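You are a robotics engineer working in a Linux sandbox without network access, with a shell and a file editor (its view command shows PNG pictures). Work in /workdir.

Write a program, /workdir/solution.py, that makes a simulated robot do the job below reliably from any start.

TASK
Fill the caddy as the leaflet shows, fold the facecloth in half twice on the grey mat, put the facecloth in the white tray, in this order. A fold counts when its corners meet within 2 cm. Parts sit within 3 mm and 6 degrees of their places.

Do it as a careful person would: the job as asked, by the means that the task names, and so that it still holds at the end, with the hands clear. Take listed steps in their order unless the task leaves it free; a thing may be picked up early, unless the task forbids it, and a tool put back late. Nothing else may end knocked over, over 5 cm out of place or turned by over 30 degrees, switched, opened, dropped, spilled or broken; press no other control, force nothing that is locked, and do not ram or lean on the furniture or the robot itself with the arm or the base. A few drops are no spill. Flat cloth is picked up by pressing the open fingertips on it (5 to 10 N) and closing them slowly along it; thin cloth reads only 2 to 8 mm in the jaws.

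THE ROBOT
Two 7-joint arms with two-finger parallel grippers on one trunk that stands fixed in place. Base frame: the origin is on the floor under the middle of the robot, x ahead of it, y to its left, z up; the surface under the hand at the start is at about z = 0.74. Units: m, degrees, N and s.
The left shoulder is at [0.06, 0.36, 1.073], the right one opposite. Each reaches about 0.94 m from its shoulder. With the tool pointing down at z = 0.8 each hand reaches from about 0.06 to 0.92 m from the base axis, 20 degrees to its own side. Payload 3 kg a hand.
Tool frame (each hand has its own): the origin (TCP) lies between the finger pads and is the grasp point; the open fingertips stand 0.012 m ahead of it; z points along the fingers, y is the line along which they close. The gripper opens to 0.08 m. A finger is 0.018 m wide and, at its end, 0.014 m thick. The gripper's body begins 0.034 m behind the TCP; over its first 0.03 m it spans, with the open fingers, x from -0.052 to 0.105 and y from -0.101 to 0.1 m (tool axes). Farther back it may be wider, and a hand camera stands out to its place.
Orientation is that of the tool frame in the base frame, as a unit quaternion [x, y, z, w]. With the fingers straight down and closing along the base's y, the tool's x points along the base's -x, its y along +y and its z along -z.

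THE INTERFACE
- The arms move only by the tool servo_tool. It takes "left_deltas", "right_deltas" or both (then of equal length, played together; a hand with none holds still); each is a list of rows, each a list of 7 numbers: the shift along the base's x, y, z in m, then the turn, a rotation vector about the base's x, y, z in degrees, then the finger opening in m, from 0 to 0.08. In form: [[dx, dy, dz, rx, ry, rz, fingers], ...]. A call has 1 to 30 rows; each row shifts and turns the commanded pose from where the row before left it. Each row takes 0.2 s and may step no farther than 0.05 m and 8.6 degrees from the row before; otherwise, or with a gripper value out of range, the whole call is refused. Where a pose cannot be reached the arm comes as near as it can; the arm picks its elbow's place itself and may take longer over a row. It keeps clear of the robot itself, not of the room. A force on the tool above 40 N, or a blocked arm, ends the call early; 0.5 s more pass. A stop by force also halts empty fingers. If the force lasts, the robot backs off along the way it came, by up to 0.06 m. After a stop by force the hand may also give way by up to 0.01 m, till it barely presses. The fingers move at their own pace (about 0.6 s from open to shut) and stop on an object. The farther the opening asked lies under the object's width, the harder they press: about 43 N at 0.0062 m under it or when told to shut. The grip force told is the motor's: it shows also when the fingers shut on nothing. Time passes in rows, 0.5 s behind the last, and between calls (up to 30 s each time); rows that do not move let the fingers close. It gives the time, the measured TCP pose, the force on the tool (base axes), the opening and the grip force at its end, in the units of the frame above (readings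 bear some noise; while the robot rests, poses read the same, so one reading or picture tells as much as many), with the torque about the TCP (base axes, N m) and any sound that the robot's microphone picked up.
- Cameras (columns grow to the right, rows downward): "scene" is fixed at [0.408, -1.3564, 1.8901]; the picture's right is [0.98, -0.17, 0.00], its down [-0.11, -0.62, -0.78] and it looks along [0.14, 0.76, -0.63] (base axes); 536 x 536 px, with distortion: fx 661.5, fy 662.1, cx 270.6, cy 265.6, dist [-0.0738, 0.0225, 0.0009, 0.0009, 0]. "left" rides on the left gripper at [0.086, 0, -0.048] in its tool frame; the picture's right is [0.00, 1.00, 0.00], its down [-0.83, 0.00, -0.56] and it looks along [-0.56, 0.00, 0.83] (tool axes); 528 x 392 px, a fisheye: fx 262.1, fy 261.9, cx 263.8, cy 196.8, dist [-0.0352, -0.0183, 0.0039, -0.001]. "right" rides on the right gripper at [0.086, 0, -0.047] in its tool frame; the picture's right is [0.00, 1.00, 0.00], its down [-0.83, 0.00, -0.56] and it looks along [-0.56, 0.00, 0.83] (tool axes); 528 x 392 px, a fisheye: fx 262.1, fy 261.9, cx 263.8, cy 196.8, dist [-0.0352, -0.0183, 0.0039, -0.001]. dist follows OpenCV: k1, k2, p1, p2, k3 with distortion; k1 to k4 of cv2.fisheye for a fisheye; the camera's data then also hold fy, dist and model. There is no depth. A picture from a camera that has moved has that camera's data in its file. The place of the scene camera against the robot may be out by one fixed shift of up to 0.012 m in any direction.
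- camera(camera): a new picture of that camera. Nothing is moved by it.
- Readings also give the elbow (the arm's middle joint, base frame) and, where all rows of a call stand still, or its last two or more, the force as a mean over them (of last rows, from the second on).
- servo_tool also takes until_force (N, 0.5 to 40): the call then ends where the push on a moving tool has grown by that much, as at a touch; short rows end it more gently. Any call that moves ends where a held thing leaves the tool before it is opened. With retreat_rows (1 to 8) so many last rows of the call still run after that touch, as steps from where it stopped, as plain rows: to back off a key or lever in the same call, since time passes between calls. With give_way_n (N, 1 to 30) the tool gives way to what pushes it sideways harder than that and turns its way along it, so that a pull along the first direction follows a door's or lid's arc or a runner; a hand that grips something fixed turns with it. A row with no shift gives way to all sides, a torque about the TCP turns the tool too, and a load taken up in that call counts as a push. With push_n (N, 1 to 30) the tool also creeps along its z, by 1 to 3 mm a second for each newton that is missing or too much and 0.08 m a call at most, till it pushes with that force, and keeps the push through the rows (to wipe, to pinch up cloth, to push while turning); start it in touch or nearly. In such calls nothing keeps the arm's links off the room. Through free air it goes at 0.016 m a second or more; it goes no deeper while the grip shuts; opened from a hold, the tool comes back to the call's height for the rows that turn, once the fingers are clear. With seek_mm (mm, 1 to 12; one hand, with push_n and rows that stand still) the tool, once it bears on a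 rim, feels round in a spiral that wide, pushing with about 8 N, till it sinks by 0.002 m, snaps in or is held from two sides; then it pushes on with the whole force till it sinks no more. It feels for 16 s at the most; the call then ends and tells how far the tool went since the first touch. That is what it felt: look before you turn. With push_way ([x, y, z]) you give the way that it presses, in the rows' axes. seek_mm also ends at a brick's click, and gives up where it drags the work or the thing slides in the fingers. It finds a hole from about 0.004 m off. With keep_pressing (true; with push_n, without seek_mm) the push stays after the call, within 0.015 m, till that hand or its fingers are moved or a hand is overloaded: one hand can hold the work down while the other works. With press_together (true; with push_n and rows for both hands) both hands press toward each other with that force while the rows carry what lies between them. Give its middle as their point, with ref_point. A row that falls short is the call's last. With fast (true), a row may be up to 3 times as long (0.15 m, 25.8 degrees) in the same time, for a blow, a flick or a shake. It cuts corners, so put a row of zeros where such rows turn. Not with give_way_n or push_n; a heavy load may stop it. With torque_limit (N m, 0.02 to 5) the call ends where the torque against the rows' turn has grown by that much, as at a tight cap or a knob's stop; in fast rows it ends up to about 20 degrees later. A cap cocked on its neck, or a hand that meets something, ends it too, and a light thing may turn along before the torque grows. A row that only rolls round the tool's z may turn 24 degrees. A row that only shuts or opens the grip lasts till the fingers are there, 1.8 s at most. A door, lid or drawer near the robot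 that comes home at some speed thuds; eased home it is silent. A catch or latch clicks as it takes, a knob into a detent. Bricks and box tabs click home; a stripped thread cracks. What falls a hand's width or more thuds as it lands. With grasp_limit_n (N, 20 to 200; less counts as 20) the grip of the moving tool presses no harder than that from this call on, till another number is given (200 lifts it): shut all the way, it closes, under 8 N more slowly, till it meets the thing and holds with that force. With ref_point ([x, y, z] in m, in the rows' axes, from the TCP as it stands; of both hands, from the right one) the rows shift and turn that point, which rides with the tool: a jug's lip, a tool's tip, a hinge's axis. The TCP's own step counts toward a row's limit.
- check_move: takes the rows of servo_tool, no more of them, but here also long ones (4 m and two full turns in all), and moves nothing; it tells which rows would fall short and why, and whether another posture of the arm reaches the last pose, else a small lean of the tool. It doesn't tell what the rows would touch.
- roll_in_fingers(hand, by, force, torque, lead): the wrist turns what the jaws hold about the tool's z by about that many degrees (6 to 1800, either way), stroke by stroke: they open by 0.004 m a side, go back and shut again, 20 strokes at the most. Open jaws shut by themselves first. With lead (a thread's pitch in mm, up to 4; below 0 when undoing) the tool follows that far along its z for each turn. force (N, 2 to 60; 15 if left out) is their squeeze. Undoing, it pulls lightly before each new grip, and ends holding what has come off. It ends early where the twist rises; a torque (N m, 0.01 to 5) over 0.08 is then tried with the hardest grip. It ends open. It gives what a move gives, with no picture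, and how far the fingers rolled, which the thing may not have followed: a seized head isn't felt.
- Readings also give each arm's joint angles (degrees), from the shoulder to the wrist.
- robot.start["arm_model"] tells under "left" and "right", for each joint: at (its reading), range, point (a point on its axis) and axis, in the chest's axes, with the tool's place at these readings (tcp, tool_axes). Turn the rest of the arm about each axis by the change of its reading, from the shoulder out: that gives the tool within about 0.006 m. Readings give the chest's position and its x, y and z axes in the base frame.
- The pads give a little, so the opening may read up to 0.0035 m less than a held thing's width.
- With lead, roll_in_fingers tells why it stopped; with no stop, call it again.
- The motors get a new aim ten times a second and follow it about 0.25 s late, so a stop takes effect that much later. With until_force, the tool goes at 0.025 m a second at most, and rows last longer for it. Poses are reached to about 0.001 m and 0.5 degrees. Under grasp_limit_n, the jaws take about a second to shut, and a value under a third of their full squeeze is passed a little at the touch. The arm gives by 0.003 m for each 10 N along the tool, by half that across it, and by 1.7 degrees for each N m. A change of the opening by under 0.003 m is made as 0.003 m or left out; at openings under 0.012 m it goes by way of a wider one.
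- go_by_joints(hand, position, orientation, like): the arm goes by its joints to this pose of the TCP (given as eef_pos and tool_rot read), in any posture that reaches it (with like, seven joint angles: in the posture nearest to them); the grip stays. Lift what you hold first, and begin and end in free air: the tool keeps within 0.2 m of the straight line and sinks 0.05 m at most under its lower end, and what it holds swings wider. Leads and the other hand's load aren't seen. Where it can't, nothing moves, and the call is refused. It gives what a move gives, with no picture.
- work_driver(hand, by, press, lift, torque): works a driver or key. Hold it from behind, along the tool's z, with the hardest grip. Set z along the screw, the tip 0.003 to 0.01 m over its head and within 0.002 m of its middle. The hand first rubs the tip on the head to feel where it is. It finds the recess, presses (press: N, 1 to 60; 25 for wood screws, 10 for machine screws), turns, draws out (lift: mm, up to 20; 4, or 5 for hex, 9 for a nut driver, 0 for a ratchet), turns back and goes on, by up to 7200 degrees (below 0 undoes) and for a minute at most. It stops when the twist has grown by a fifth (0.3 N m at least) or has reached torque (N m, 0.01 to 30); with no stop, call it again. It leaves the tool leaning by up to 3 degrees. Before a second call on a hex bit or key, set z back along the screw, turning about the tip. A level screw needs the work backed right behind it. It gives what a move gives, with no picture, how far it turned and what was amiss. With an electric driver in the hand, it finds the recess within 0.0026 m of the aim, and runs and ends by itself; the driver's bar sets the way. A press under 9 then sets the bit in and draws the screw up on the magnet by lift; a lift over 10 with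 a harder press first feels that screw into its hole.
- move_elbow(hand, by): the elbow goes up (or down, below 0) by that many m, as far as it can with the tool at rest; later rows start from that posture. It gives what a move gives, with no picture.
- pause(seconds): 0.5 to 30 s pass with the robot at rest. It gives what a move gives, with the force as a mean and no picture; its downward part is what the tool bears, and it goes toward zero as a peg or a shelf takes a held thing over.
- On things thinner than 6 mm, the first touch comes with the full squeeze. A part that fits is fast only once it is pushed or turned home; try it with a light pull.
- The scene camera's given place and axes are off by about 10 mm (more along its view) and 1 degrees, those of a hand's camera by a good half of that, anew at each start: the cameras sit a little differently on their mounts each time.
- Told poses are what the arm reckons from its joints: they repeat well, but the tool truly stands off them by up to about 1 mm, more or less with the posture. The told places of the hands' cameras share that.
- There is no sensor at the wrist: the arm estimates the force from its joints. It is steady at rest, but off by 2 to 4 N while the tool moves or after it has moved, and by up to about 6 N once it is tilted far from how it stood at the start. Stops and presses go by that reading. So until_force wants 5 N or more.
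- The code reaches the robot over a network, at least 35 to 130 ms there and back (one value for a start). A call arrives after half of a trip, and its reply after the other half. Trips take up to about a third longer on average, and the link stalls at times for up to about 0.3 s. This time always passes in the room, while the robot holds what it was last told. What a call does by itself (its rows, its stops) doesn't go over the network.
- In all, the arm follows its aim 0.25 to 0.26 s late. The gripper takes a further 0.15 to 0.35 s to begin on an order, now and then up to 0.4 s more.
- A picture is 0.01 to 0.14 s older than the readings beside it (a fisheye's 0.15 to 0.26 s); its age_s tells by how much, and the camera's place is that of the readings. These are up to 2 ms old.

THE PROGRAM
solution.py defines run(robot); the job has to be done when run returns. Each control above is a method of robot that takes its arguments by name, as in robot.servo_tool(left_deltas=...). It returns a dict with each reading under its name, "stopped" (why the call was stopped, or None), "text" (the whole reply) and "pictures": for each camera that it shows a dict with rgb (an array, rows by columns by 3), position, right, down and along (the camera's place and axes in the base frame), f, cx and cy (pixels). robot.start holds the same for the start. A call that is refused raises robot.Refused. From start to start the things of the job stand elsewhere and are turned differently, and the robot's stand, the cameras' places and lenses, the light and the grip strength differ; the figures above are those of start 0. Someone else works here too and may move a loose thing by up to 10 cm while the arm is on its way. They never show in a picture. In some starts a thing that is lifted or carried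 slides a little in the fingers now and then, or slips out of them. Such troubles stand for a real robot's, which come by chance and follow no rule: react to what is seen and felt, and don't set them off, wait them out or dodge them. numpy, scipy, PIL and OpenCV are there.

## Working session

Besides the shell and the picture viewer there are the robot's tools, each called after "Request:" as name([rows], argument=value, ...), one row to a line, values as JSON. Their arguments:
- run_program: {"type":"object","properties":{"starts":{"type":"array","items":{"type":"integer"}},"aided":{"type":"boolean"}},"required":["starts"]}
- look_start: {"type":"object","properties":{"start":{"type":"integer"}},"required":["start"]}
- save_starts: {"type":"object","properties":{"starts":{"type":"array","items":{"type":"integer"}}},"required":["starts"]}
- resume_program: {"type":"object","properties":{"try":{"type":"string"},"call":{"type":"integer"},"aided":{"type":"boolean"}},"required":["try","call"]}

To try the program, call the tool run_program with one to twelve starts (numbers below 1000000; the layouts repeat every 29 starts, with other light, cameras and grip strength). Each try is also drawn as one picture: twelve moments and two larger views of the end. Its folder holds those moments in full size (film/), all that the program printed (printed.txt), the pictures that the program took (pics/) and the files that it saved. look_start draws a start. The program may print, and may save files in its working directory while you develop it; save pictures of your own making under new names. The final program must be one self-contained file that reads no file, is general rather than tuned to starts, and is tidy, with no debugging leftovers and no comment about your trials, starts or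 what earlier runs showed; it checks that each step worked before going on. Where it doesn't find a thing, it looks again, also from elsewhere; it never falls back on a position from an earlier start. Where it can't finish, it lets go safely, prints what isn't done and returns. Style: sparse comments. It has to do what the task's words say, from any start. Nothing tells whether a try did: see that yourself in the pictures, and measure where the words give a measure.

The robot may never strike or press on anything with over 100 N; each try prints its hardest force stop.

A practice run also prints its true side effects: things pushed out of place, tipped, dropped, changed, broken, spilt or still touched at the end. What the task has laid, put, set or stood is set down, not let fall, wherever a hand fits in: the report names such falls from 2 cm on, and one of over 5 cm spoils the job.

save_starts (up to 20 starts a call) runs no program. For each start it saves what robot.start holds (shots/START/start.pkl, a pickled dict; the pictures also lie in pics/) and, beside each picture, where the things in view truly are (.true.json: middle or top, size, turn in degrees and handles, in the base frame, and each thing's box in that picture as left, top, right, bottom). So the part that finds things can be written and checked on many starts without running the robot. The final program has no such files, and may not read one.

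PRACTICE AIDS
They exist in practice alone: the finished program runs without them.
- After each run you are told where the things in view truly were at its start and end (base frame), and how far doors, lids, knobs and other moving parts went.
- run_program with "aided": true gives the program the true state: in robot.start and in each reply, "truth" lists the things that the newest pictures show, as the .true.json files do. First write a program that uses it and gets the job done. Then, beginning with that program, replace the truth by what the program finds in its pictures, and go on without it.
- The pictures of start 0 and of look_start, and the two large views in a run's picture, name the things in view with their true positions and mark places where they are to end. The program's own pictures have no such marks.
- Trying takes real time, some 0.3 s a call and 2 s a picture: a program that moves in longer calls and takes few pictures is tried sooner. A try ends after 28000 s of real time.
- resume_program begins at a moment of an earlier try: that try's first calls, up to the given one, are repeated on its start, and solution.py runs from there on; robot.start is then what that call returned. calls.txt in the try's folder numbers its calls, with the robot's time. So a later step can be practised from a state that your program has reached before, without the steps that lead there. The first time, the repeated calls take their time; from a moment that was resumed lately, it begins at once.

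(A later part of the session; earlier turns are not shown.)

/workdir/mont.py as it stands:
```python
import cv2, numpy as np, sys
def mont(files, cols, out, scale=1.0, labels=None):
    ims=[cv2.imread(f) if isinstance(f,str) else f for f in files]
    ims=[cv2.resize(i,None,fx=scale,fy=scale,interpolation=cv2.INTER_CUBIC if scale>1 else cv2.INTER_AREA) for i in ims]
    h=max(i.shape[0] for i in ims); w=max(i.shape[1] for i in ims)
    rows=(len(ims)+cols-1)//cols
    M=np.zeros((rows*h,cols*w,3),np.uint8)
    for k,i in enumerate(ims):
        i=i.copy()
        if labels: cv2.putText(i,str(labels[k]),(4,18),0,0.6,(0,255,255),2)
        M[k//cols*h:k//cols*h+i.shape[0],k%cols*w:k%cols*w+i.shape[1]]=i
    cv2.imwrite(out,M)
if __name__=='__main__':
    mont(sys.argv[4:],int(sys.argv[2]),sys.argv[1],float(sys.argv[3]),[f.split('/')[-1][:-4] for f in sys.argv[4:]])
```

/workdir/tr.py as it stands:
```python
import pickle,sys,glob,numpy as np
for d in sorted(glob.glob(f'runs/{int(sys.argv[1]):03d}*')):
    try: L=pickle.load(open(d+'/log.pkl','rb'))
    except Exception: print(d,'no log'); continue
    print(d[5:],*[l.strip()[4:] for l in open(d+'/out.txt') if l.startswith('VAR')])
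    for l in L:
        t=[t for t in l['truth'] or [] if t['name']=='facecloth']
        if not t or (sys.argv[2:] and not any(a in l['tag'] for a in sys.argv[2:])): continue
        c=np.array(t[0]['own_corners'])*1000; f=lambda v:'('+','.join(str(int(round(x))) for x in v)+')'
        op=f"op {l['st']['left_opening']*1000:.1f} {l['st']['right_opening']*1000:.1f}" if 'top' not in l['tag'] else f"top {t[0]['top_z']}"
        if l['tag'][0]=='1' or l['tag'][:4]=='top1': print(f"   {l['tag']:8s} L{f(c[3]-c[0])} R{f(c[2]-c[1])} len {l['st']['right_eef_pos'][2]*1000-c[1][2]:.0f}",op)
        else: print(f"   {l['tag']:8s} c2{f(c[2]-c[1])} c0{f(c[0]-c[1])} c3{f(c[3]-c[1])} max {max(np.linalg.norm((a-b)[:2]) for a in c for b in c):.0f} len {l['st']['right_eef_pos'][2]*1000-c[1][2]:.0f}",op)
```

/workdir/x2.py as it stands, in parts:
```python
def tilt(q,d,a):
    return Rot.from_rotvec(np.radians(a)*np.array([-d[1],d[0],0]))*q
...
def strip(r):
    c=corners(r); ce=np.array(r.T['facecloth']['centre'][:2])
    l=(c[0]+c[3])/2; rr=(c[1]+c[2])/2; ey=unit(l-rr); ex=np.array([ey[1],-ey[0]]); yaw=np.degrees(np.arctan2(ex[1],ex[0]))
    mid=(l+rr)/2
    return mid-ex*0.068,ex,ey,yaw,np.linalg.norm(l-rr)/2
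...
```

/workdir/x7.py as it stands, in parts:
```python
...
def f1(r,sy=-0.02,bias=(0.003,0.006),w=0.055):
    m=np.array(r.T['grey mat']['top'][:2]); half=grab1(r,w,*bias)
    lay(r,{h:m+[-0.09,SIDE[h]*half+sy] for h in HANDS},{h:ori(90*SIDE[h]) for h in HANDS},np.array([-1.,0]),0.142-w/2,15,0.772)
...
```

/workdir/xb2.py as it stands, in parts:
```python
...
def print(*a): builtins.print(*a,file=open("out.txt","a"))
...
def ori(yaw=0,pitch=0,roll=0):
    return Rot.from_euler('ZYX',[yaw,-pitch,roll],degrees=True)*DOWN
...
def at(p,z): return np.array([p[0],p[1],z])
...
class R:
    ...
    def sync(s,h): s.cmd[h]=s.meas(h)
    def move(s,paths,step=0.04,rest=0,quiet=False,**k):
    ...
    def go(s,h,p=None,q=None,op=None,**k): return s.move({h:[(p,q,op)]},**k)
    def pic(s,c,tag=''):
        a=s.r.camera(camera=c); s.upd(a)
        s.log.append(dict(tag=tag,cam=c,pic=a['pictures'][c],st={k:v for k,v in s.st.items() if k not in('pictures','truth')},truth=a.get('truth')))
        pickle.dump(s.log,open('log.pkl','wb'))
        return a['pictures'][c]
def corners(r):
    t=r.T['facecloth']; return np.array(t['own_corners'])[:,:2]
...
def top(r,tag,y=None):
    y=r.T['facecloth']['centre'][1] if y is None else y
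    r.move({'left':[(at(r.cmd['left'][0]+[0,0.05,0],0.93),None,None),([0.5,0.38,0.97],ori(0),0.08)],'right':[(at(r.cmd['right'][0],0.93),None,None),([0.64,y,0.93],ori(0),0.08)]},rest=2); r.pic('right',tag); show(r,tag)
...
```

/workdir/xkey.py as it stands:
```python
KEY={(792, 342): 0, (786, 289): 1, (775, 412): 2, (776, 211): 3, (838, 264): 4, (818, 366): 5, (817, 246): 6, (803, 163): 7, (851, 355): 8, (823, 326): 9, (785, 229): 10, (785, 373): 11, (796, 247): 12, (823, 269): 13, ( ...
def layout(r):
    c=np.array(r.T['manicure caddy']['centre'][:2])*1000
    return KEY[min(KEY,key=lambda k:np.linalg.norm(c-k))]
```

View /workdir/v/a.png

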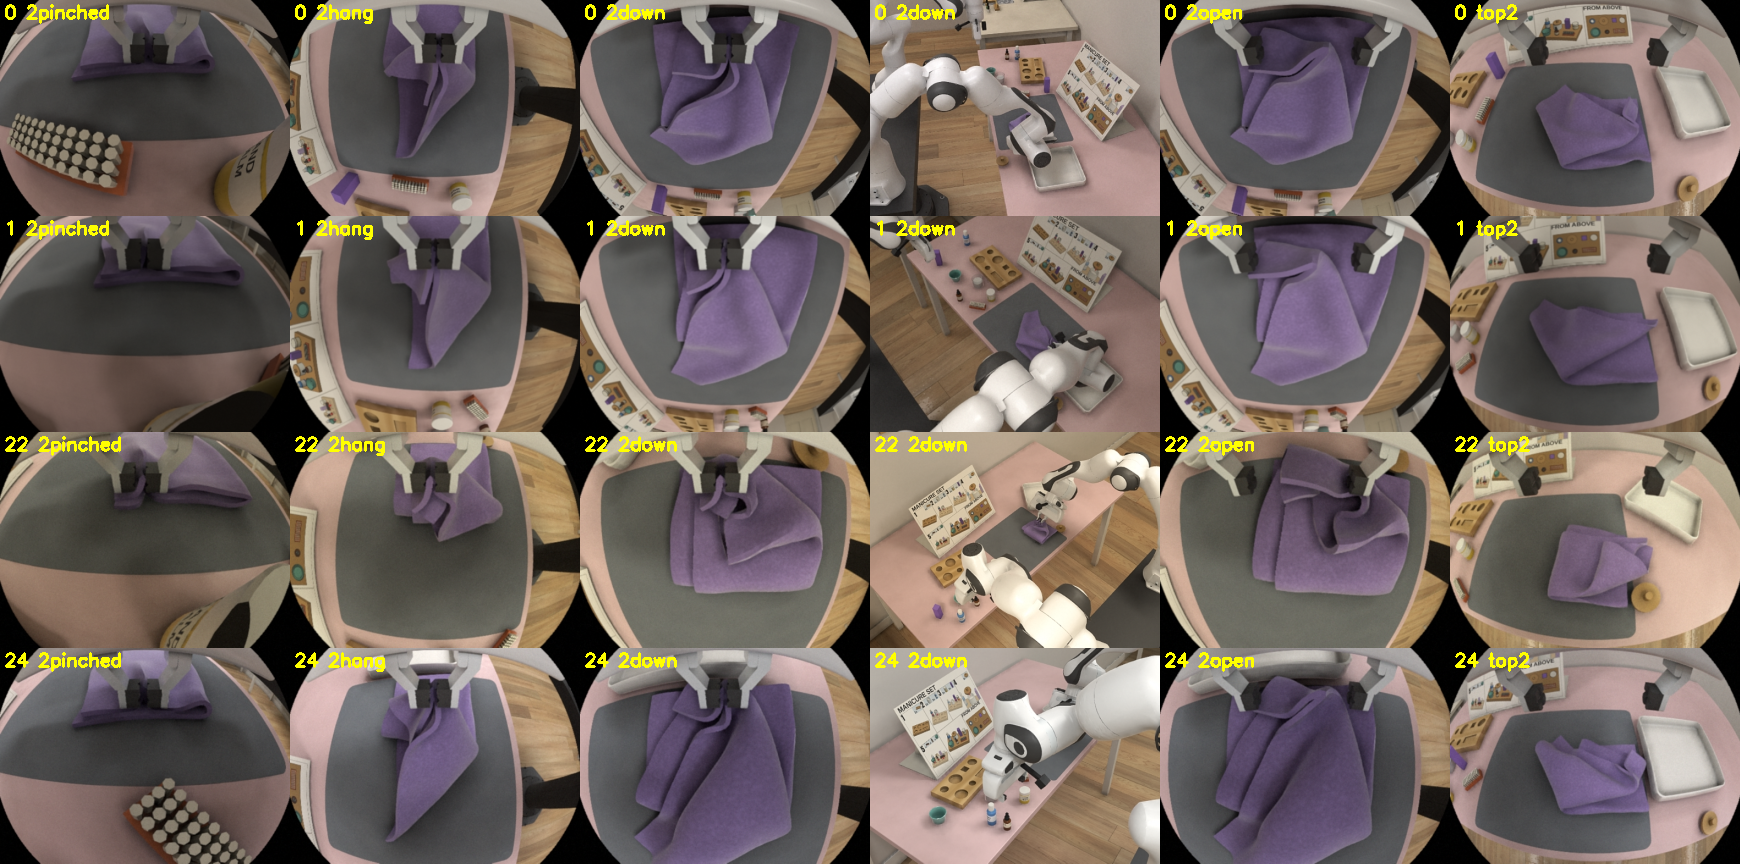

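```bash
cd /workdir; python3 - <<'EOF'
import pickle,cv2
from mont import mont
ims=[];lab=[]
for d in ['022_start22','022_start24','022_start0','022_start25']:
    for l in pickle.load(open(f'runs/{d}/log.pkl','rb')):
        if l['tag'] in('2pinched',):
            im=cv2.rotate(l['pic']['rgb'][...,::-1].copy(),cv2.ROTATE_180)[10:190,130:400]; ims.append(cv2.convertScaleAbs(im,alpha=1.6)); lab.append(d[9:]+l['tag'])
mont(ims,2,'v/a.png',2.2,lab)
EOF
python3 tr.py 22 2pinched 2down top2; python3 tr.py 23 2pinched 2down top2
```

```text
022_start0 (0, 0.032, 0.007, 0.015)
   2pinched c2(15,-3,0) c0(-5,300,0) c3(-11,291,17) max 304 len 16 op 79.9 4.3
   2down    c2(15,-3,0) c0(50,171,0) c3(-34,80,28) max 178 len 35 op 79.9 4.3
   top2     c2(15,-4,0) c0(55,176,0) c3(-5,-5,13) max 191 len 188 top 0.783
   top2b    c2(16,1,0) c0(-16,186,0) c3(-2,-7,12) max 194 len 187 top 0.778
022_start1 (0, 0.038, 0.007, 0.02)
   2pinched c2(14,-2,0) c0(-7,297,-1) c3(-13,290,4) max 300 len 14 op 79.9 6.4
   2down    c2(14,-2,1) c0(49,168,-1) c3(-11,79,19) max 175 len 34 op 79.9 4.5
   top2     c2(14,-2,1) c0(56,180,-1) c3(-5,-2,17) max 192 len 186 top 0.782
   top2b    c2(14,3,1) c0(-37,188,-1) c3(-2,-4,16) max 195 len 186 top 0.78
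022_start2 (0, 0.045, 0.007, 0.015, 0, 0.792, 0.06)
   2pinched c2(13,-4,4) c0(-1,297,-1) c3(-21,285,4) max 301 len 16 op 80.1 6.2
   2down    c2(14,-4,4) c0(56,149,-1) c3(-13,78,30) max 159 len 48 op 80.1 4.5
   top2     c2(14,-3,4) c0(57,149,-1) c3(-6,-21,14) max 181 len 187 top 0.787
   top2b    c2(12,7,4) c0(-84,144,-1) c3(11,-20,13) max 190 len 185 top 0.782
022_start22 (0, 0.045, -0.004, 0.015, 10)
   2pinched c2(8,-3,5) c0(-2,302,-1) c3(2,298,5) max 305 len 27 op 79.9 0.0
   2down    c2(8,-3,5) c0(-2,302,-1) c3(2,298,5) max 305 len 33 op 79.9 0.0
   top2     c2(8,-3,5) c0(-2,302,-1) c3(2,298,5) max 305 len 186 top 0.76
   top2b    c2(8,-3,5) c0(-2,302,-1) c3(2,298,5) max 305 len 186 top 0.76
022_start24 (0, 0.034, -0.002, 0.02, 12)
   2pinched c2(8,2,4) c0(-14,288,-1) c3(-14,295,6) max 295 len 12 op 79.8 4.7
   2down    c2(8,2,4) c0(48,182,-2) c3(-13,60,25) max 188 len 32 op 79.8 4.2
   top2     c2(8,2,4) c0(49,182,-2) c3(-9,-7,16) max 198 len 184 top 0.783
   top2b    c2(9,-15,9) c0(22,141,0) c3(-12,-16,20) max 161 len 186 top 0.802
022_start25 (1, 0.045, 0.009, 0.015)
   2pinched c2(13,-2,4) c0(8,275,-1) c3(6,283,2) max 285 len 15 op 80.0 10.2
   2down    c2(12,-2,5) c0(3,75,20) c3(0,84,23) max 87 len 36 op 80.0 10.0
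   top2     c2(13,-2,5) c0(1,-13,15) c3(1,-28,1) max 29 len 187 top 0.779
023_start0 (0.044, 0.012, 0.015, 0.784, 1)
   2pinched c2(8,-6,6) c0(-3,259,1) c3(-8,277,0) max 283 len 16 op 79.9 7.9
   2down    c2(7,-6,6) c0(0,82,31) c3(1,102,24) max 108 len 37 op 79.9 7.9
   top2     c2(8,-6,6) c0(7,19,18) c3(11,-13,11) max 32 len 186 top 0.785
023_start1 (0.044, 0.012, 0.015, 0.784, 1)
   2pinched c2(14,-3,4) c0(0,269,-1) c3(-3,279,2) max 283 len 15 op 79.9 9.0
   2down    c2(14,-3,4) c0(8,88,21) c3(4,100,22) max 103 len 35 op 79.9 8.7
   top2     c2(14,-3,4) c0(16,79,27) c3(19,82,34) max 85 len 186 top 0.796
023_start2 (0.044, 0.012, 0.015, 0.784, 1)
   2pinched c2(13,-3,4) c0(-6,274,-1) c3(-5,284,2) max 288 len 15 op 80.1 9.0
   2down    c2(13,-3,4) c0(2,93,20) c3(3,102,23) max 105 len 36 op 80.1 9.0
   top2     c2(13,-3,4) c0(10,8,18) c3(12,-14,11) max 22 len 186 top 0.782
023_start22 (0.04, 0.013, 0.02, 0.784, 1)
   2pinched c2(9,-3,5) c0(-5,275,-1) c3(-7,276,4) max 279 len 15 op 79.7 6.5
   2down    c2(9,-3,5) c0(37,185,-1) c3(-11,105,16) max 190 len 34 op 79.7 4.3
   top2     c2(9,-3,5) c0(38,182,-1) c3(0,99,17) max 187 len 185 top 0.796
023_start24 (0.04, 0.013, 0.02, 0.784, 1)
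   2pinched c2(9,-3,5) c0(-9,275,-1) c3(-9,275,5) max 279 len 14 op 79.6 4.2
   2down    c2(9,-3,5) c0(51,203,-1) c3(-18,106,25) max 210 len 35 op 79.6 4.2
   top2     c2(9,-3,5) c0(51,203,-1) c3(3,63,42) max 210 len 186 top 0.794
023_start25 (0.044, 0.012, 0.015, 0.779, 0)
   2pinched c2(13,-3,3) c0(-1,260,0) c3(1,268,5) max 271 len 17 op 80.0 8.4
   2down    c2(13,-3,2) c0(6,84,14) c3(5,91,21) max 94 len 32 op 80.0 8.0
   top2     c2(13,-3,2) c0(15,75,22) c3(22,75,29) max 79 len 186 top 0.793
```

View /workdir/v/a.png

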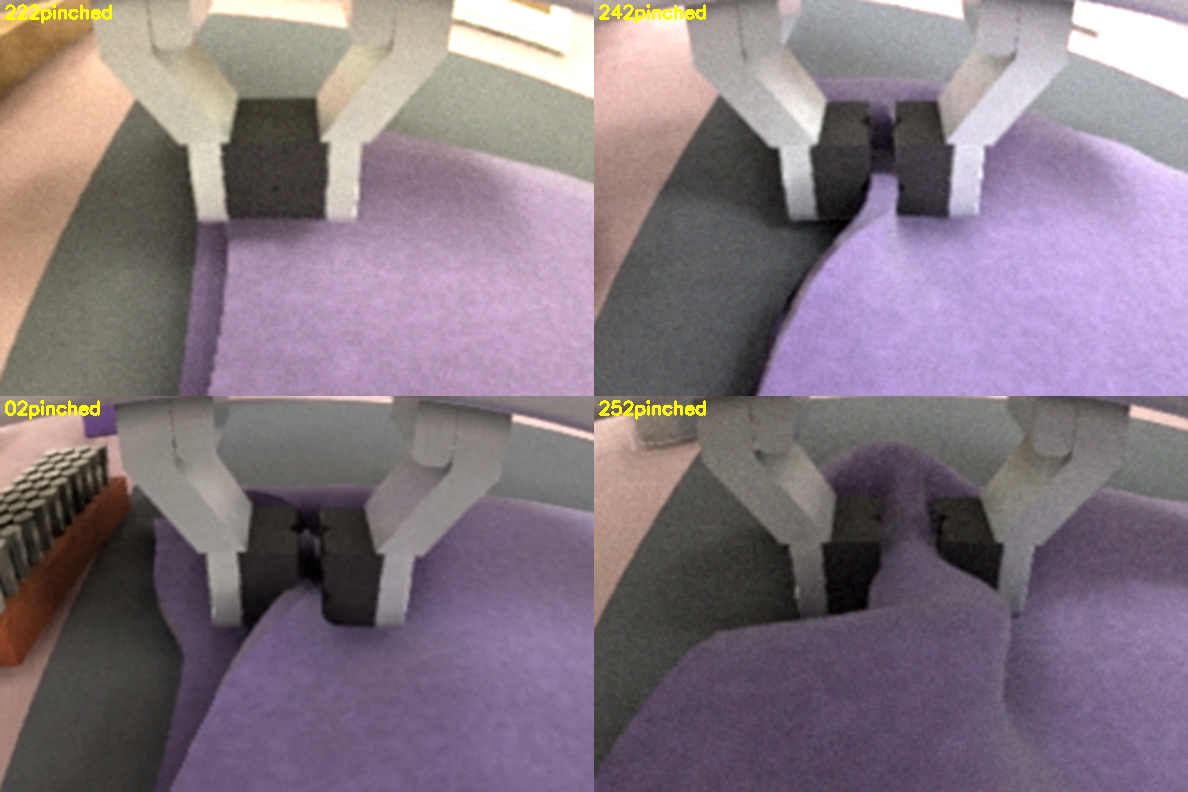

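```bash
cd /workdir; cat >> x7.py <<'EOF'
def scoop(r,a,s,press,dx=0.01,out=0.006,a2=None,tag='2'):
    ce,ex,ey,yaw,half=strip(r); h='right'; c=corners(r); a2=a if a2 is None else a2
    edge=max((c[0]-ce)@ey,(c[3]-ce)@ey)+0.0025; w=s+out
    def way(op,dz):
        b=a+(a2-a)*(1-op/w); sn,cs=np.sin(np.radians(b)),np.cos(np.radians(b)); o=max(op,0.008)
        return at(ce+ex*dx+ey*(edge-s+o/2*cs+0.012*sn),0.7405+0.012*cs+(o/2+0.014)*sn+dz),tilt(ori(yaw),ey,b),op
    r.move({h:[way(w,0.09),way(w,0.02)]}); r.move({h:[way(w,-press)]},step=0.006,rest=2); r.pic(h,tag+'touch')
    p=r.cmd[h]=way(w,-press)[:2]
    ops=list(np.arange(w-0.004,0.011,-0.004))+[0]
    r.move({h:[(None,None,ops[0])]+[(*way(o,-press)[:2],n) for o,n in zip(ops,ops[1:]+[0])]},rest=3); r.go(h,op=0); r.pic(h,tag+'pinched')
    r.sync(h); return ce,ex,ey,yaw,half
EOF
cat > x5.py <<'EOF'
def run(robot):
    r=R(robot); r.pic('right','top1'); h='right'
    for V in [(7,.038,.004),(10,.038,.003),(5,.042,.006)]:
        print('VAR',V); ce,ex,ey,yaw,half=scoop(r,*V); p=r.cmd[h][0]
        r.go(h,p+[0,-0.012,0.05],step=0.012,rest=2); r.pic(h,'2up'); r.go(h,p+[0,0.005,0.012],step=0.012); r.go(h,op=0.06,rest=2); r.go(h,p+[0,0,0.08],rest=2); r.pic(h,'2free')
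EOF
cat xb2.py xkey.py x2.py x7.py x5.py > solution.py; python3 -c "import solution"
```

```text
(no output)
```

Request:
resume_program(try="019_start25", call=13, aided=true)

```text
start 25: the program ran to its end; ended at 85 s after 37 calls; force stops 0; side effects: none; picture: runs/029_start25/film.png
truly, at the start (base frame, m): manicure caddy middle [0.776, 0.332, 0.752], turned -97.0 degrees; hand mist bottle middle [0.64, 0.391, 0.783], turned 154.0 degrees; cotton pad jar middle [0.832, 0.083, 0.765], turned 73.0 degrees; buffer block middle [0.632, 0.154, 0.782], turned 178.0 degrees; hand balm tub middle [0.56, 0.09, 0.766], turned -67.0 degrees; finger bowl middle [0.567, 0.406, 0.757], turned 118.0 degrees; cuticle oil dropper middle [0.582, 0.29, 0.775], turned 141.0 degrees; scrubbing brush middle [0.586, 0.219, 0.752], turned -179.0 degrees; wooden jar lid middle [0.539, -0.348, 0.753], turned -177.0 degrees; facecloth middle [0.675, -0.118, 0.743], its own corners [[0.522, 0.032, 0.743], [0.535, -0.269, 0.743], [0.819, -0.262, 0.743], [0.805, 0.038, 0.744]], 100% lying open; grey mat top [0.695, -0.11, 0.74], turned -90.0 degrees; tray top [0.731, -0.43, 0.744], turned -77.0 degrees; white tray middle [0.731, -0.43, 0.755], turned -77.0 degrees
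truly, at the end (base frame, m): manicure caddy middle [0.776, 0.332, 0.752], turned -97.0 degrees; hand mist bottle middle [0.64, 0.391, 0.783], turned 154.0 degrees; cotton pad jar middle [0.832, 0.083, 0.765], turned 73.0 degrees; buffer block middle [0.633, 0.153, 0.782], turned -178.0 degrees; hand balm tub middle [0.56, 0.09, 0.766], turned -67.0 degrees; finger bowl middle [0.567, 0.406, 0.757], turned 118.0 degrees; cuticle oil dropper middle [0.582, 0.29, 0.775], turned 141.0 degrees; scrubbing brush middle [0.586, 0.219, 0.752], turned -179.0 degrees; facecloth middle [0.661, -0.09, 0.747], its own corners [[0.707, 0.065, 0.743], [0.724, -0.234, 0.744], [0.735, -0.237, 0.749], [0.725, 0.062, 0.745]], 54% lying open; grey mat top [0.695, -0.11, 0.74], turned -90.0 degrees; tray top [0.731, -0.43, 0.744], turned -77.0 degrees; manicure leaflet middle [1.044, -0.058, 0.873], turned -108.0 degrees
```

```bash
cd /workdir; cat > crop.py <<'EOF'
import pickle,cv2,sys,glob
from mont import mont
ims=[];lab=[]
for d in sorted(glob.glob(f'runs/{int(sys.argv[1]):03d}*')):
    for l in pickle.load(open(f'{d}/log.pkl','rb')):
        if any(t in l['tag'] for t in sys.argv[4:]):
            im=cv2.rotate(l['pic']['rgb'][...,::-1].copy(),cv2.ROTATE_180)[10:250,110:420]; ims.append(cv2.convertScaleAbs(im,alpha=1.5)); lab.append(d.split('start')[1]+' '+l['tag'])
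mont(ims,int(sys.argv[2]),'v/a.png',float(sys.argv[3]),lab)
EOF
python3 tr.py 29; grep -o "F\[[^]]*\] op[0-9.]*" runs/029*/out.txt | head -24 | tr '\n' ' '; python3 crop.py 29 4 1.2 2
```

```text
029_start25 (7, 0.038, 0.004) (10, 0.038, 0.003) (5, 0.042, 0.006)
   top1     L(6,-4,6) R(11,-3,5) len 187 top 0.76
   2touch   c2(11,-3,5) c0(-1,302,-1) c3(5,297,5) max 305 len 14 op 80.0 43.2
   2pinched c2(11,-3,5) c0(-14,289,0) c3(-8,292,10) max 296 len 14 op 80.0 7.6
   2up      c2(11,-3,5) c0(-18,278,47) c3(-6,267,65) max 282 len 57 op 80.0 6.4
   2free    c2(11,-3,5) c0(-10,297,-1) c3(1,297,2) max 301 len 93 op 80.0 60.0
   2touch   c2(11,-3,5) c0(-10,297,-1) c3(1,297,2) max 301 len 15 op 80.0 43.2
   2pinched c2(11,-2,5) c0(-18,289,2) c3(-9,289,10) max 292 len 14 op 80.0 7.4
   2up      c2(11,-2,5) c0(-29,280,49) c3(-18,278,52) max 285 len 58 op 80.0 7.2
   2free    c2(10,-3,5) c0(-15,299,-1) c3(-1,297,2) max 303 len 94 op 80.0 60.0
   2touch   c2(10,-3,5) c0(-15,299,-1) c3(-1,297,2) max 303 len 13 op 80.0 47.6
   2pinched c2(11,-3,5) c0(-27,290,6) c3(-15,292,6) max 296 len 14 op 80.0 6.8
   2up      c2(11,-3,5) c0(-34,276,47) c3(-23,275,47) max 283 len 54 op 80.0 6.4
   2free    c2(11,-3,5) c0(-17,299,-1) c3(1,296,1) max 303 len 93 op 80.0 60.0
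F[-0.5, -0.2, -1.5] op0.0436 F[-4.5, -4.1, 8.8] op0.0432 F[-0.8, 3.8, 8.8] op0.0076 F[-0.7, 3.7, 8.7] op0.0076 F[-1.5, -0.7, -2.6] op0.0064 F[-0.8, -1.0, -1.4] op0.0064 F[-0.9, -1.0, -1.5] op0.06 F[-0.3, 0.2, -2.8] op0.06 F[0.1, -0.8, -1.8] op0.044 F[-3.2, -1.9, 5.6] op0.0432 F[-1.9, 2.9, 7.0] op0.0074 F[-1.9, 2.9, 7.1] op0.0074 F[0.1, 0.0, -2.6] op0.0072 F[-0.1, -0.7, -1.3] op0.0072 F[-0.6, -0.3, -1.0] op0.06 F[0.5, -0.4, -2.2] op0.06 F[-0.1, -0.8, -0.7] op0.0478 F[-6.0, -4.4, 12.3] op0.0476 F[-0.6, 4.1, 13.1] op0.0068 F[-0.7, 4.2, 13.1] op0.0068 F[-1.3, -0.3, -2.6] op0.0064 F[0.5, 0.0, -0.9] op0.0064 F[0.3, -0.4, -0.6] op0.06 F[-0.9, 0.7, -0.1] op0.06 
```

View /workdir/v/a.png

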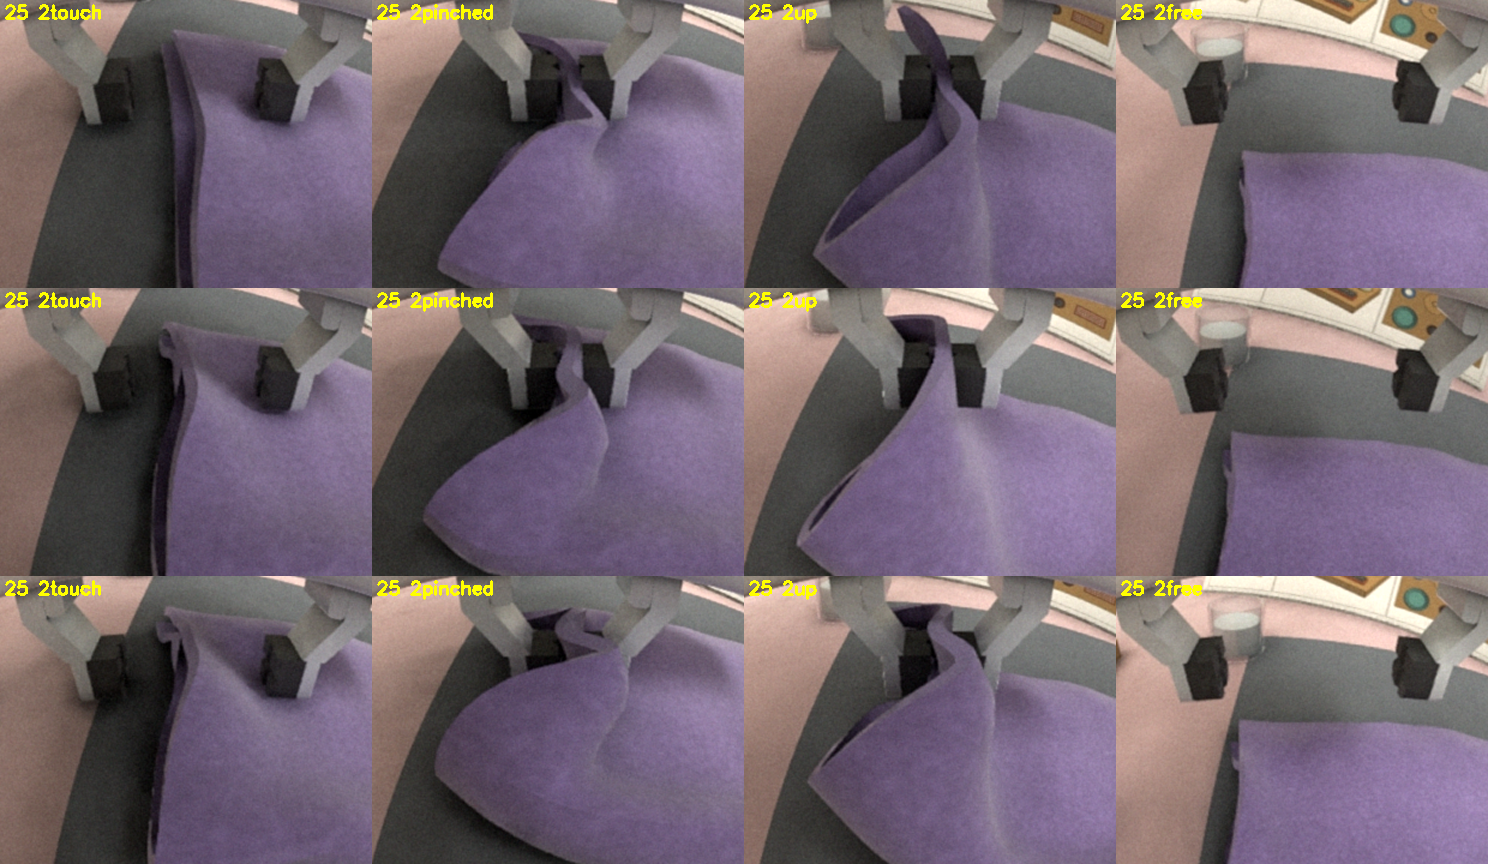

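```bash
cd /workdir; cat >> x7.py <<'EOF'
def flip5(r,sc,short=0.02,tl=20,zend=0.778,H=0.10,op=0.035):
    h='right'; ce,ex,ey,yaw,half=scoop(r,*sc); G=r.cmd[h][0][:2]; c=corners(r)
    E=G-ey*((G-(c[1]+c[2])/2)@ey-short); a=sc[0]
    def way(t): return at(G+(E-G)*(1-np.cos(np.radians(t)))/2,0.758+(zend-0.758)*t/180+H*np.sin(np.radians(t))),tilt(ori(yaw),ey,a-(a+tl)*np.clip((t-10)/130,0,1)),0
    r.move({h:[way(t) for t in (5,15,30,45,60,75,90)]},step=0.02,rest=1); r.pic(h,'2hang')
    r.move({h:[way(t) for t in (105,120,135,150,162,172,180)]},step=0.02,rest=2); r.pic(h,'2down')
    r.go(h,op=op,rest=3); r.pic(h,'2open'); r.go(h,r.cmd[h][0]+at(-ey*0.04,0.04),step=0.012); top(r,'top2')
EOF
cat > x5.py <<'EOF'
def run(robot):
    r=R(robot)
    V={0:((7,.038,.004,.01),),1:((7,.030,.004,.01),),2:((7,.024,.004,.01),),22:((9,.030,.005,.0,.006,0),),24:((7,.030,.004,.022),),25:((9,.038,.004,.0,.006,0),)}[layout(r)]
    print('VAR',V)
    f1(r); top(r,'top1'); flip5(r,*V)
EOF
cat xb2.py xkey.py x2.py x7.py x5.py > solution.py; python3 -c "import solution"
```

```text
(no output)
```

Request:
run_program(starts=[0,1,2,22,24,25], aided=true)

```text
start 0: the program ran to its end; ended at 53 s after 28 calls; force stops 0; side effects: none; picture: runs/030_start0/film.png
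truly, at the start (base frame, m): manicure caddy middle [0.792, 0.342, 0.752], turned 83.0 degrees; hand mist bottle middle [0.736, 0.498, 0.783], turned 88.0 degrees; cotton pad jar middle [0.603, 0.276, 0.765], turned -163.0 degrees; buffer block middle [0.83, 0.144, 0.782], turned -1.0 degrees; hand balm tub middle [0.605, 0.152, 0.766], turned -49.0 degrees; finger bowl middle [0.561, 0.355, 0.757], turned -81.0 degrees; cuticle oil dropper middle [0.676, 0.507, 0.775], turned 61.0 degrees; scrubbing brush middle [0.7, 0.133, 0.752], turned 173.0 degrees; wooden jar lid middle [0.529, -0.31, 0.753], turned 125.0 degrees; facecloth middle [0.693, -0.086, 0.743], its own corners [[0.53, 0.054, 0.743], [0.563, -0.246, 0.743], [0.845, -0.221, 0.743], [0.813, 0.078, 0.744]], 100% lying open; grey mat top [0.695, -0.06, 0.74], turned -90.0 degrees; tray top [0.736, -0.393, 0.744], turned -90.0 degrees; white tray middle [0.736, -0.393, 0.755], turned -90.0 degrees
truly, at the end (base frame, m): manicure caddy middle [0.792, 0.342, 0.752], turned 83.0 degrees; hand mist bottle middle [0.736, 0.498, 0.783], turned 88.0 degrees; cotton pad jar middle [0.603, 0.276, 0.765], turned -163.0 degrees; buffer block middle [0.83, 0.144, 0.782], turned -1.0 degrees; hand balm tub middle [0.605, 0.152, 0.766], turned -49.0 degrees; finger bowl middle [0.561, 0.355, 0.757], turned -81.0 degrees; cuticle oil dropper middle [0.676, 0.507, 0.775], turned 61.0 degrees; scrubbing brush middle [0.7, 0.133, 0.752], turned 173.0 degrees; wooden jar lid middle [0.529, -0.31, 0.753], turned 125.0 degrees; facecloth middle [0.661, -0.155, 0.754], its own corners [[0.716, -0.225, 0.768], [0.718, -0.222, 0.743], [0.732, -0.226, 0.745], [0.723, -0.241, 0.753]], 28% lying open; grey mat top [0.695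, -0.06, 0.74], turned -90.0 degrees; tray top [0.736, -0.393, 0.744], turned -90.0 degrees; white tray middle [0.736, -0.393, 0.755], turned -90.0 degrees; manicure leaflet middle [1.023, -0.044, 0.873], turned -76.0 degrees

start 1: the program ran to its end; ended at 55 s after 28 calls; force stops 0; side effects: none; picture: runs/030_start1/film.png
truly, at the start (base frame, m): manicure caddy middle [0.786, 0.289, 0.752], turned -92.0 degrees; hand mist bottle middle [0.78, 0.509, 0.783], turned 40.0 degrees; cotton pad jar middle [0.666, 0.262, 0.765], turned -81.0 degrees; buffer block middle [0.603, 0.486, 0.782], turned 55.0 degrees; hand balm tub middle [0.664, 0.162, 0.766], turned -11.0 degrees; finger bowl middle [0.611, 0.36, 0.757], turned -122.0 degrees; cuticle oil dropper middle [0.556, 0.249, 0.775], turned -162.0 degrees; scrubbing brush middle [0.592, 0.165, 0.752], turned 128.0 degrees; wooden jar lid middle [0.55, -0.371, 0.753], turned 26.0 degrees; facecloth middle [0.721, -0.085, 0.743], its own corners [[0.601, 0.093, 0.743], [0.553, -0.205, 0.743], [0.832, -0.256, 0.743], [0.88, 0.041, 0.744]], 100% lying open; grey mat top [0.695, -0.06, 0.74], turned -90.0 degrees; tray top [0.704, -0.372, 0.744], turned -90.0 degrees; white tray middle [0.704, -0.372, 0.755], turned -90.0 degrees
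truly, at the end (base frame, m): manicure caddy middle [0.786, 0.289, 0.752], turned -92.0 degrees; hand mist bottle middle [0.78, 0.509, 0.783], turned 40.0 degrees; cotton pad jar middle [0.666, 0.262, 0.765], turned -81.0 degrees; buffer block middle [0.603, 0.486, 0.782], turned 55.0 degrees; hand balm tub middle [0.666, 0.169, 0.766], turned -13.0 degrees; finger bowl middle [0.611, 0.36, 0.757], turned -122.0 degrees; cuticle oil dropper middle [0.556, 0.249, 0.775], turned -162.0 degrees; scrubbing brush middle [0.592, 0.165, 0.752], turned 128.0 degrees; wooden jar lid middle [0.55, -0.371, 0.753], turned 26.0 degrees; facecloth middle [0.661, -0.083, 0.746], its own corners [[0.72, 0.073, 0.743], [0.718, -0.228, 0.744], [0.73, -0.232, 0.748], [0.726, 0.068, 0.749]], 55% lying open; grey mat top [0.695, -0.06, 0.74], turned -90.0 degrees; tray top [0.704, -0.372, 0.744], turned -90.0 degrees; white tray middle [0.704, -0.372, 0.755], turned -90.0 degrees; manicure leaflet middle [1.003, 0.054, 0.873], turned -84.0 degrees

start 2: the program ran to its end; ended at 56 s after 28 calls; force stops 0; side effects: none; picture: runs/030_start2/film.png
truly, at the start (base frame, m): manicure caddy middle [0.775, 0.412, 0.752], turned 62.0 degrees; hand mist bottle middle [0.627, 0.426, 0.783], turned 10.0 degrees; cotton pad jar middle [0.586, 0.359, 0.765], turned -5.0 degrees; buffer block middle [0.601, 0.509, 0.782], turned 55.0 degrees; hand balm tub middle [0.724, 0.191, 0.766], turned -52.0 degrees; finger bowl middle [0.562, 0.438, 0.757], turned -94.0 degrees; cuticle oil dropper middle [0.627, 0.201, 0.775], turned 122.0 degrees; scrubbing brush middle [0.555, 0.226, 0.752], turned -67.0 degrees; wooden jar lid middle [0.563, -0.333, 0.753],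 turned -173.0 degrees; facecloth middle [0.698, -0.026, 0.743], its own corners [[0.56, 0.138, 0.743], [0.544, -0.163, 0.743], [0.827, -0.184, 0.743], [0.843, 0.117, 0.744]], 100% lying open; grey mat top [0.695, -0.01, 0.74], turned -90.0 degrees; tray top [0.72, -0.344, 0.744], turned -88.0 degrees; white tray middle [0.72, -0.344, 0.755], turned -88.0 degrees
truly, at the end (base frame, m): manicure caddy middle [0.775, 0.412, 0.752], turned 62.0 degrees; hand mist bottle middle [0.627, 0.426, 0.783], turned 10.0 degrees; cotton pad jar middle [0.586, 0.359, 0.765], turned -5.0 degrees; buffer block middle [0.601, 0.509, 0.782], turned 55.0 degrees; hand balm tub middle [0.724, 0.191, 0.766], turned -52.0 degrees; finger bowl middle [0.562, 0.438, 0.757], turned -94.0 degrees; cuticle oil dropper middle [0.627, 0.201, 0.775], turned 122.0 degrees; scrubbing brush middle [0.555, 0.226, 0.752], turned -67.0 degrees; wooden jar lid middle [0.563, -0.333, 0.753], turned -173.0 degrees; facecloth middle [0.661, -0.026, 0.746], its own corners [[0.719, 0.129, 0.743], [0.719, -0.17, 0.744], [0.733, -0.174, 0.747], [0.729, 0.125, 0.748]], 55% lying open; grey mat top [0.695, -0.01, 0.74], turned -90.0 degrees; tray top [0.72, -0.344, 0.744], turned -88.0 degrees; white tray middle [0.72, -0.344, 0.755], turned -88.0 degrees

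start 22: the program ran to its end; ended at 56 s after 28 calls; force stops 0; side effects: none; picture: runs/030_start22/film.png
truly, at the start (base frame, m): manicure caddy middle [0.803, 0.282, 0.752], turned -98.0 degrees; hand mist bottle middle [0.568, 0.454, 0.783], turned 142.0 degrees; cotton pad jar middle [0.655, 0.304, 0.765], turned -156.0 degrees; buffer block middle [0.655, 0.514, 0.782], turned -157.0 degrees; hand balm tub middle [0.666, 0.158, 0.766], turned -46.0 degrees; finger bowl middle [0.646, 0.396, 0.757], turned 168.0 degrees; cuticle oil dropper middle [0.577, 0.355, 0.775], turned -82.0 degrees; scrubbing brush middle [0.562, 0.15, 0.752], turned 62.0 degrees; wooden jar lid middle [0.593, -0.258, 0.753], turned 34.0 degrees; facecloth middle [0.671, -0.061, 0.743], its own corners [[0.518, 0.089, 0.743], [0.531, -0.212, 0.743], [0.815, -0.205, 0.743], [0.801, 0.095, 0.744]], 100% lying open; grey mat top [0.695, -0.06, 0.74], turned -90.0 degrees; tray top [0.832, -0.376, 0.744], turned -127.0 degrees
truly, at the end (base frame, m): manicure caddy middle [0.803, 0.282, 0.752], turned -98.0 degrees; hand mist bottle middle [0.568, 0.454, 0.783], turned 142.0 degrees; cotton pad jar middle [0.655, 0.304, 0.765], turned -156.0 degrees; buffer block middle [0.655, 0.514, 0.782], turned -157.0 degrees; hand balm tub middle [0.668, 0.141, 0.766], turned -46.0 degrees; finger bowl middle [0.646, 0.396, 0.757], turned 168.0 degrees; cuticle oil dropper middle [0.577, 0.355, 0.775], turned -82.0 degrees; scrubbing brush middle [0.562, 0.15, 0.752], turned 62.0 degrees; wooden jar lid middle [0.593, -0.258, 0.753], turned 34.0 degrees; facecloth middle [0.662, -0.082, 0.746], its own corners [[0.719, 0.074, 0.743], [0.722, -0.226, 0.744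], [0.732, -0.23, 0.748], [0.725, 0.069, 0.749]], 53% lying open; grey mat top [0.695, -0.06, 0.74], turned -90.0 degrees; tray top [0.832, -0.376, 0.744], turned -127.0 degrees; white tray middle [0.832, -0.376, 0.755], turned -127.0 degrees; manicure leaflet middle [1.018, 0.112, 0.873], turned -87.0 degrees

start 24: the program ran to its end; ended at 56 s after 28 calls; force stops 0; side effects: none; picture: runs/030_start24/film.png
truly, at the start (base frame, m): manicure caddy middle [0.789, 0.262, 0.752], turned -85.0 degrees; hand mist bottle middle [0.596, 0.359, 0.783], turned -112.0 degrees; cotton pad jar middle [0.663, 0.27, 0.765], turned -13.0 degrees; buffer block middle [0.675, 0.187, 0.782], turned -11.0 degrees; hand balm tub middle [0.564, 0.215, 0.766], turned -46.0 degrees; finger bowl middle [0.746, 0.45, 0.757], turned -36.0 degrees; cuticle oil dropper middle [0.542, 0.35, 0.775], turned -130.0 degrees; scrubbing brush middle [0.635, 0.107, 0.752], turned 130.0 degrees; wooden jar lid middle [0.54, -0.427, 0.753], turned -79.0 degrees; facecloth middle [0.716, -0.131, 0.743], its own corners [[0.558, 0.013, 0.743], [0.581, -0.287, 0.743], [0.864, -0.271, 0.743], [0.841, 0.029, 0.744]], 100% lying open; grey mat top [0.695, -0.11, 0.74], turned -90.0 degrees; tray top [0.709, -0.396, 0.744], turned -90.0 degrees; white tray middle [0.709, -0.396, 0.755], turned -90.0 degrees
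truly, at the end (base frame, m): manicure caddy middle [0.789, 0.262, 0.752], turned -85.0 degrees; hand mist bottle middle [0.596, 0.359, 0.783], turned -112.0 degrees; cotton pad jar middle [0.663, 0.27, 0.765], turned -13.0 degrees; buffer block middle [0.675, 0.187, 0.782], turned -11.0 degrees; hand balm tub middle [0.564, 0.215, 0.766], turned -46.0 degrees; finger bowl middle [0.746, 0.45, 0.757], turned -36.0 degrees; cuticle oil dropper middle [0.542, 0.35, 0.775], turned -130.0 degrees; scrubbing brush middle [0.635, 0.107, 0.752], turned 130.0 degrees; wooden jar lid middle [0.54, -0.427, 0.753], turned -79.0 degrees; facecloth middle [0.663, -0.201, 0.753], its own corners [[0.722, -0.264, 0.763], [0.723, -0.269, 0.743], [0.734, -0.273, 0.748], [0.725, -0.283, 0.754]], 28% lying open; grey mat top [0.695, -0.11, 0.74], turned -90.0 degrees; tray top [0.709, -0.396, 0.744], turned -90.0 degrees; white tray middle [0.709, -0.396, 0.755], turned -90.0 degrees

start 25: the program ran to its end; ended at 60 s after 28 calls; force stops 0; side effects: none; picture: runs/030_start25/film.png
truly, at the start (base frame, m): manicure caddy middle [0.776, 0.332, 0.752], turned -97.0 degrees; hand mist bottle middle [0.64, 0.391, 0.783], turned 154.0 degrees; cotton pad jar middle [0.832, 0.083, 0.765], turned 73.0 degrees; buffer block middle [0.632, 0.154, 0.782], turned 178.0 degrees; hand balm tub middle [0.56, 0.09, 0.766], turned -67.0 degrees; finger bowl middle [0.567, 0.406, 0.757], turned 118.0 degrees; cuticle oil dropper middle [0.582, 0.29, 0.775], turned 141.0 degrees; scrubbing brush middle [0.586, 0.219, 0.752], turned -179.0 degrees; wooden jar lid middle [0.539, -0.348, 0.753], turned -177.0 degrees; facecloth middle [0.675, -0.118, 0.743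], its own corners [[0.522, 0.032, 0.743], [0.535, -0.269, 0.743], [0.819, -0.262, 0.743], [0.805, 0.038, 0.744]], 100% lying open; grey mat top [0.695, -0.11, 0.74], turned -90.0 degrees; tray top [0.731, -0.43, 0.744], turned -77.0 degrees; white tray middle [0.731, -0.43, 0.755], turned -77.0 degrees
truly, at the end (base frame, m): manicure caddy middle [0.776, 0.332, 0.752], turned -97.0 degrees; hand mist bottle middle [0.64, 0.391, 0.783], turned 154.0 degrees; cotton pad jar middle [0.832, 0.083, 0.765], turned 73.0 degrees; buffer block middle [0.632, 0.154, 0.782], turned 178.0 degrees; hand balm tub middle [0.56, 0.09, 0.766], turned -67.0 degrees; finger bowl middle [0.567, 0.406, 0.757], turned 118.0 degrees; cuticle oil dropper middle [0.582, 0.29, 0.775], turned 141.0 degrees; scrubbing brush middle [0.586, 0.219, 0.752], turned -179.0 degrees; wooden jar lid middle [0.539, -0.348, 0.753], turned -177.0 degrees; facecloth middle [0.662, -0.206, 0.753], its own corners [[0.721, -0.276, 0.761], [0.721, -0.271, 0.743], [0.732, -0.274, 0.748], [0.724, -0.294, 0.75]], 29% lying open; grey mat top [0.695, -0.11, 0.74], turned -90.0 degrees; tray top [0.731, -0.43, 0.744], turned -77.0 degrees; white tray middle [0.731, -0.43, 0.755], turned -77.0 degrees; manicure leaflet middle [1.044, -0.058, 0.873], turned -108.0 degrees
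```

```bash
cd /workdir; python3 tr.py 30 top1 2pinched 2hang 2down top2; python3 crop.py 30 6 0.85 2
```

```text
030_start0 ((7, 0.038, 0.004, 0.01),)
   top1     L(7,-5,4) R(13,-4,1) len 187 top 0.772
   2pinched c2(14,-4,1) c0(-9,293,3) c3(-5,292,12) max 298 len 14 op 79.9 6.1
   2hang    c2(14,-4,1) c0(-7,162,115) c3(7,137,124) max 167 len 118 op 79.9 4.3
   2down    c2(14,-4,2) c0(-8,29,48) c3(0,-10,35) max 40 len 35 op 79.9 4.3
   top2     c2(14,-4,2) c0(-2,-3,25) c3(5,-19,10) max 20 len 187 top 0.79
030_start1 ((7, 0.03, 0.004, 0.01),)
   top1     L(5,-4,6) R(12,-4,4) len 185 top 0.76
   2pinched c2(12,-4,4) c0(2,301,-1) c3(7,296,5) max 305 len 20 op 79.9 0.0
   2hang    c2(12,-4,4) c0(2,301,-1) c3(8,296,5) max 305 len 111 op 79.9 0.0
   2down    c2(12,-4,4) c0(2,301,-1) c3(8,296,5) max 305 len 34 op 79.9 0.0
   top2     c2(12,-4,4) c0(2,301,-1) c3(8,296,5) max 305 len 186 top 0.76
030_start2 ((7, 0.024, 0.004, 0.01),)
   top1     L(8,-6,5) R(14,-4,2) len 185 top 0.759
   2pinched c2(14,-4,3) c0(-1,299,-1) c3(4,296,4) max 303 len 13 op 80.1 6.2
   2hang    c2(14,-4,3) c0(0,299,-1) c3(10,295,4) max 303 len 98 op 80.1 0.0
   2down    c2(14,-4,3) c0(0,299,-1) c3(10,295,4) max 303 len 34 op 80.1 0.0
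   top2     c2(14,-4,3) c0(0,299,-1) c3(10,295,4) max 303 len 186 top 0.759
030_start22 ((9, 0.03, 0.005, 0.0, 0.006, 0),)
   top1     L(7,-6,5) R(10,-4,4) len 186 top 0.766
   2pinched c2(10,-4,4) c0(-4,299,-1) c3(1,295,5) max 303 len 14 op 79.9 0.0
   2hang    c2(10,-4,4) c0(-3,300,-1) c3(3,295,5) max 304 len 114 op 79.9 0.0
   2down    c2(10,-4,4) c0(-3,300,-1) c3(3,295,5) max 304 len 34 op 79.9 0.0
   top2     c2(10,-4,4) c0(-3,300,-1) c3(3,295,5) max 304 len 186 top 0.766
030_start24 ((7, 0.03, 0.004, 0.022),)
   top1     L(2,-4,7) R(12,-4,5) len 186 top 0.759
   2pinched c2(12,-3,5) c0(-3,280,-1) c3(0,290,14) max 293 len 15 op 79.8 7.3
   2hang    c2(11,-3,5) c0(-3,151,102) c3(2,133,119) max 155 len 116 op 79.8 4.4
   2down    c2(11,-3,6) c0(-7,14,24) c3(-3,-4,31) max 25 len 34 op 79.8 4.4
   top2     c2(11,-4,5) c0(-1,5,20) c3(2,-14,11) max 19 len 187 top 0.779
030_start25 ((9, 0.038, 0.004, 0.0, 0.006, 0),)
   top1     L(2,-4,7) R(11,-4,5) len 186 top 0.766
   2pinched c2(11,-3,5) c0(-9,293,19) c3(-3,284,31) max 297 len 15 op 80.0 7.2
   2hang    c2(11,-3,5) c0(-9,162,121) c3(-4,117,129) max 166 len 114 op 80.0 5.6
   2down    c2(11,-3,5) c0(-6,3,35) c3(-5,-14,40) max 19 len 34 op 80.0 5.6
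   top2     c2(11,-3,5) c0(0,-5,18) c3(3,-23,7) max 23 len 186 top 0.778
```

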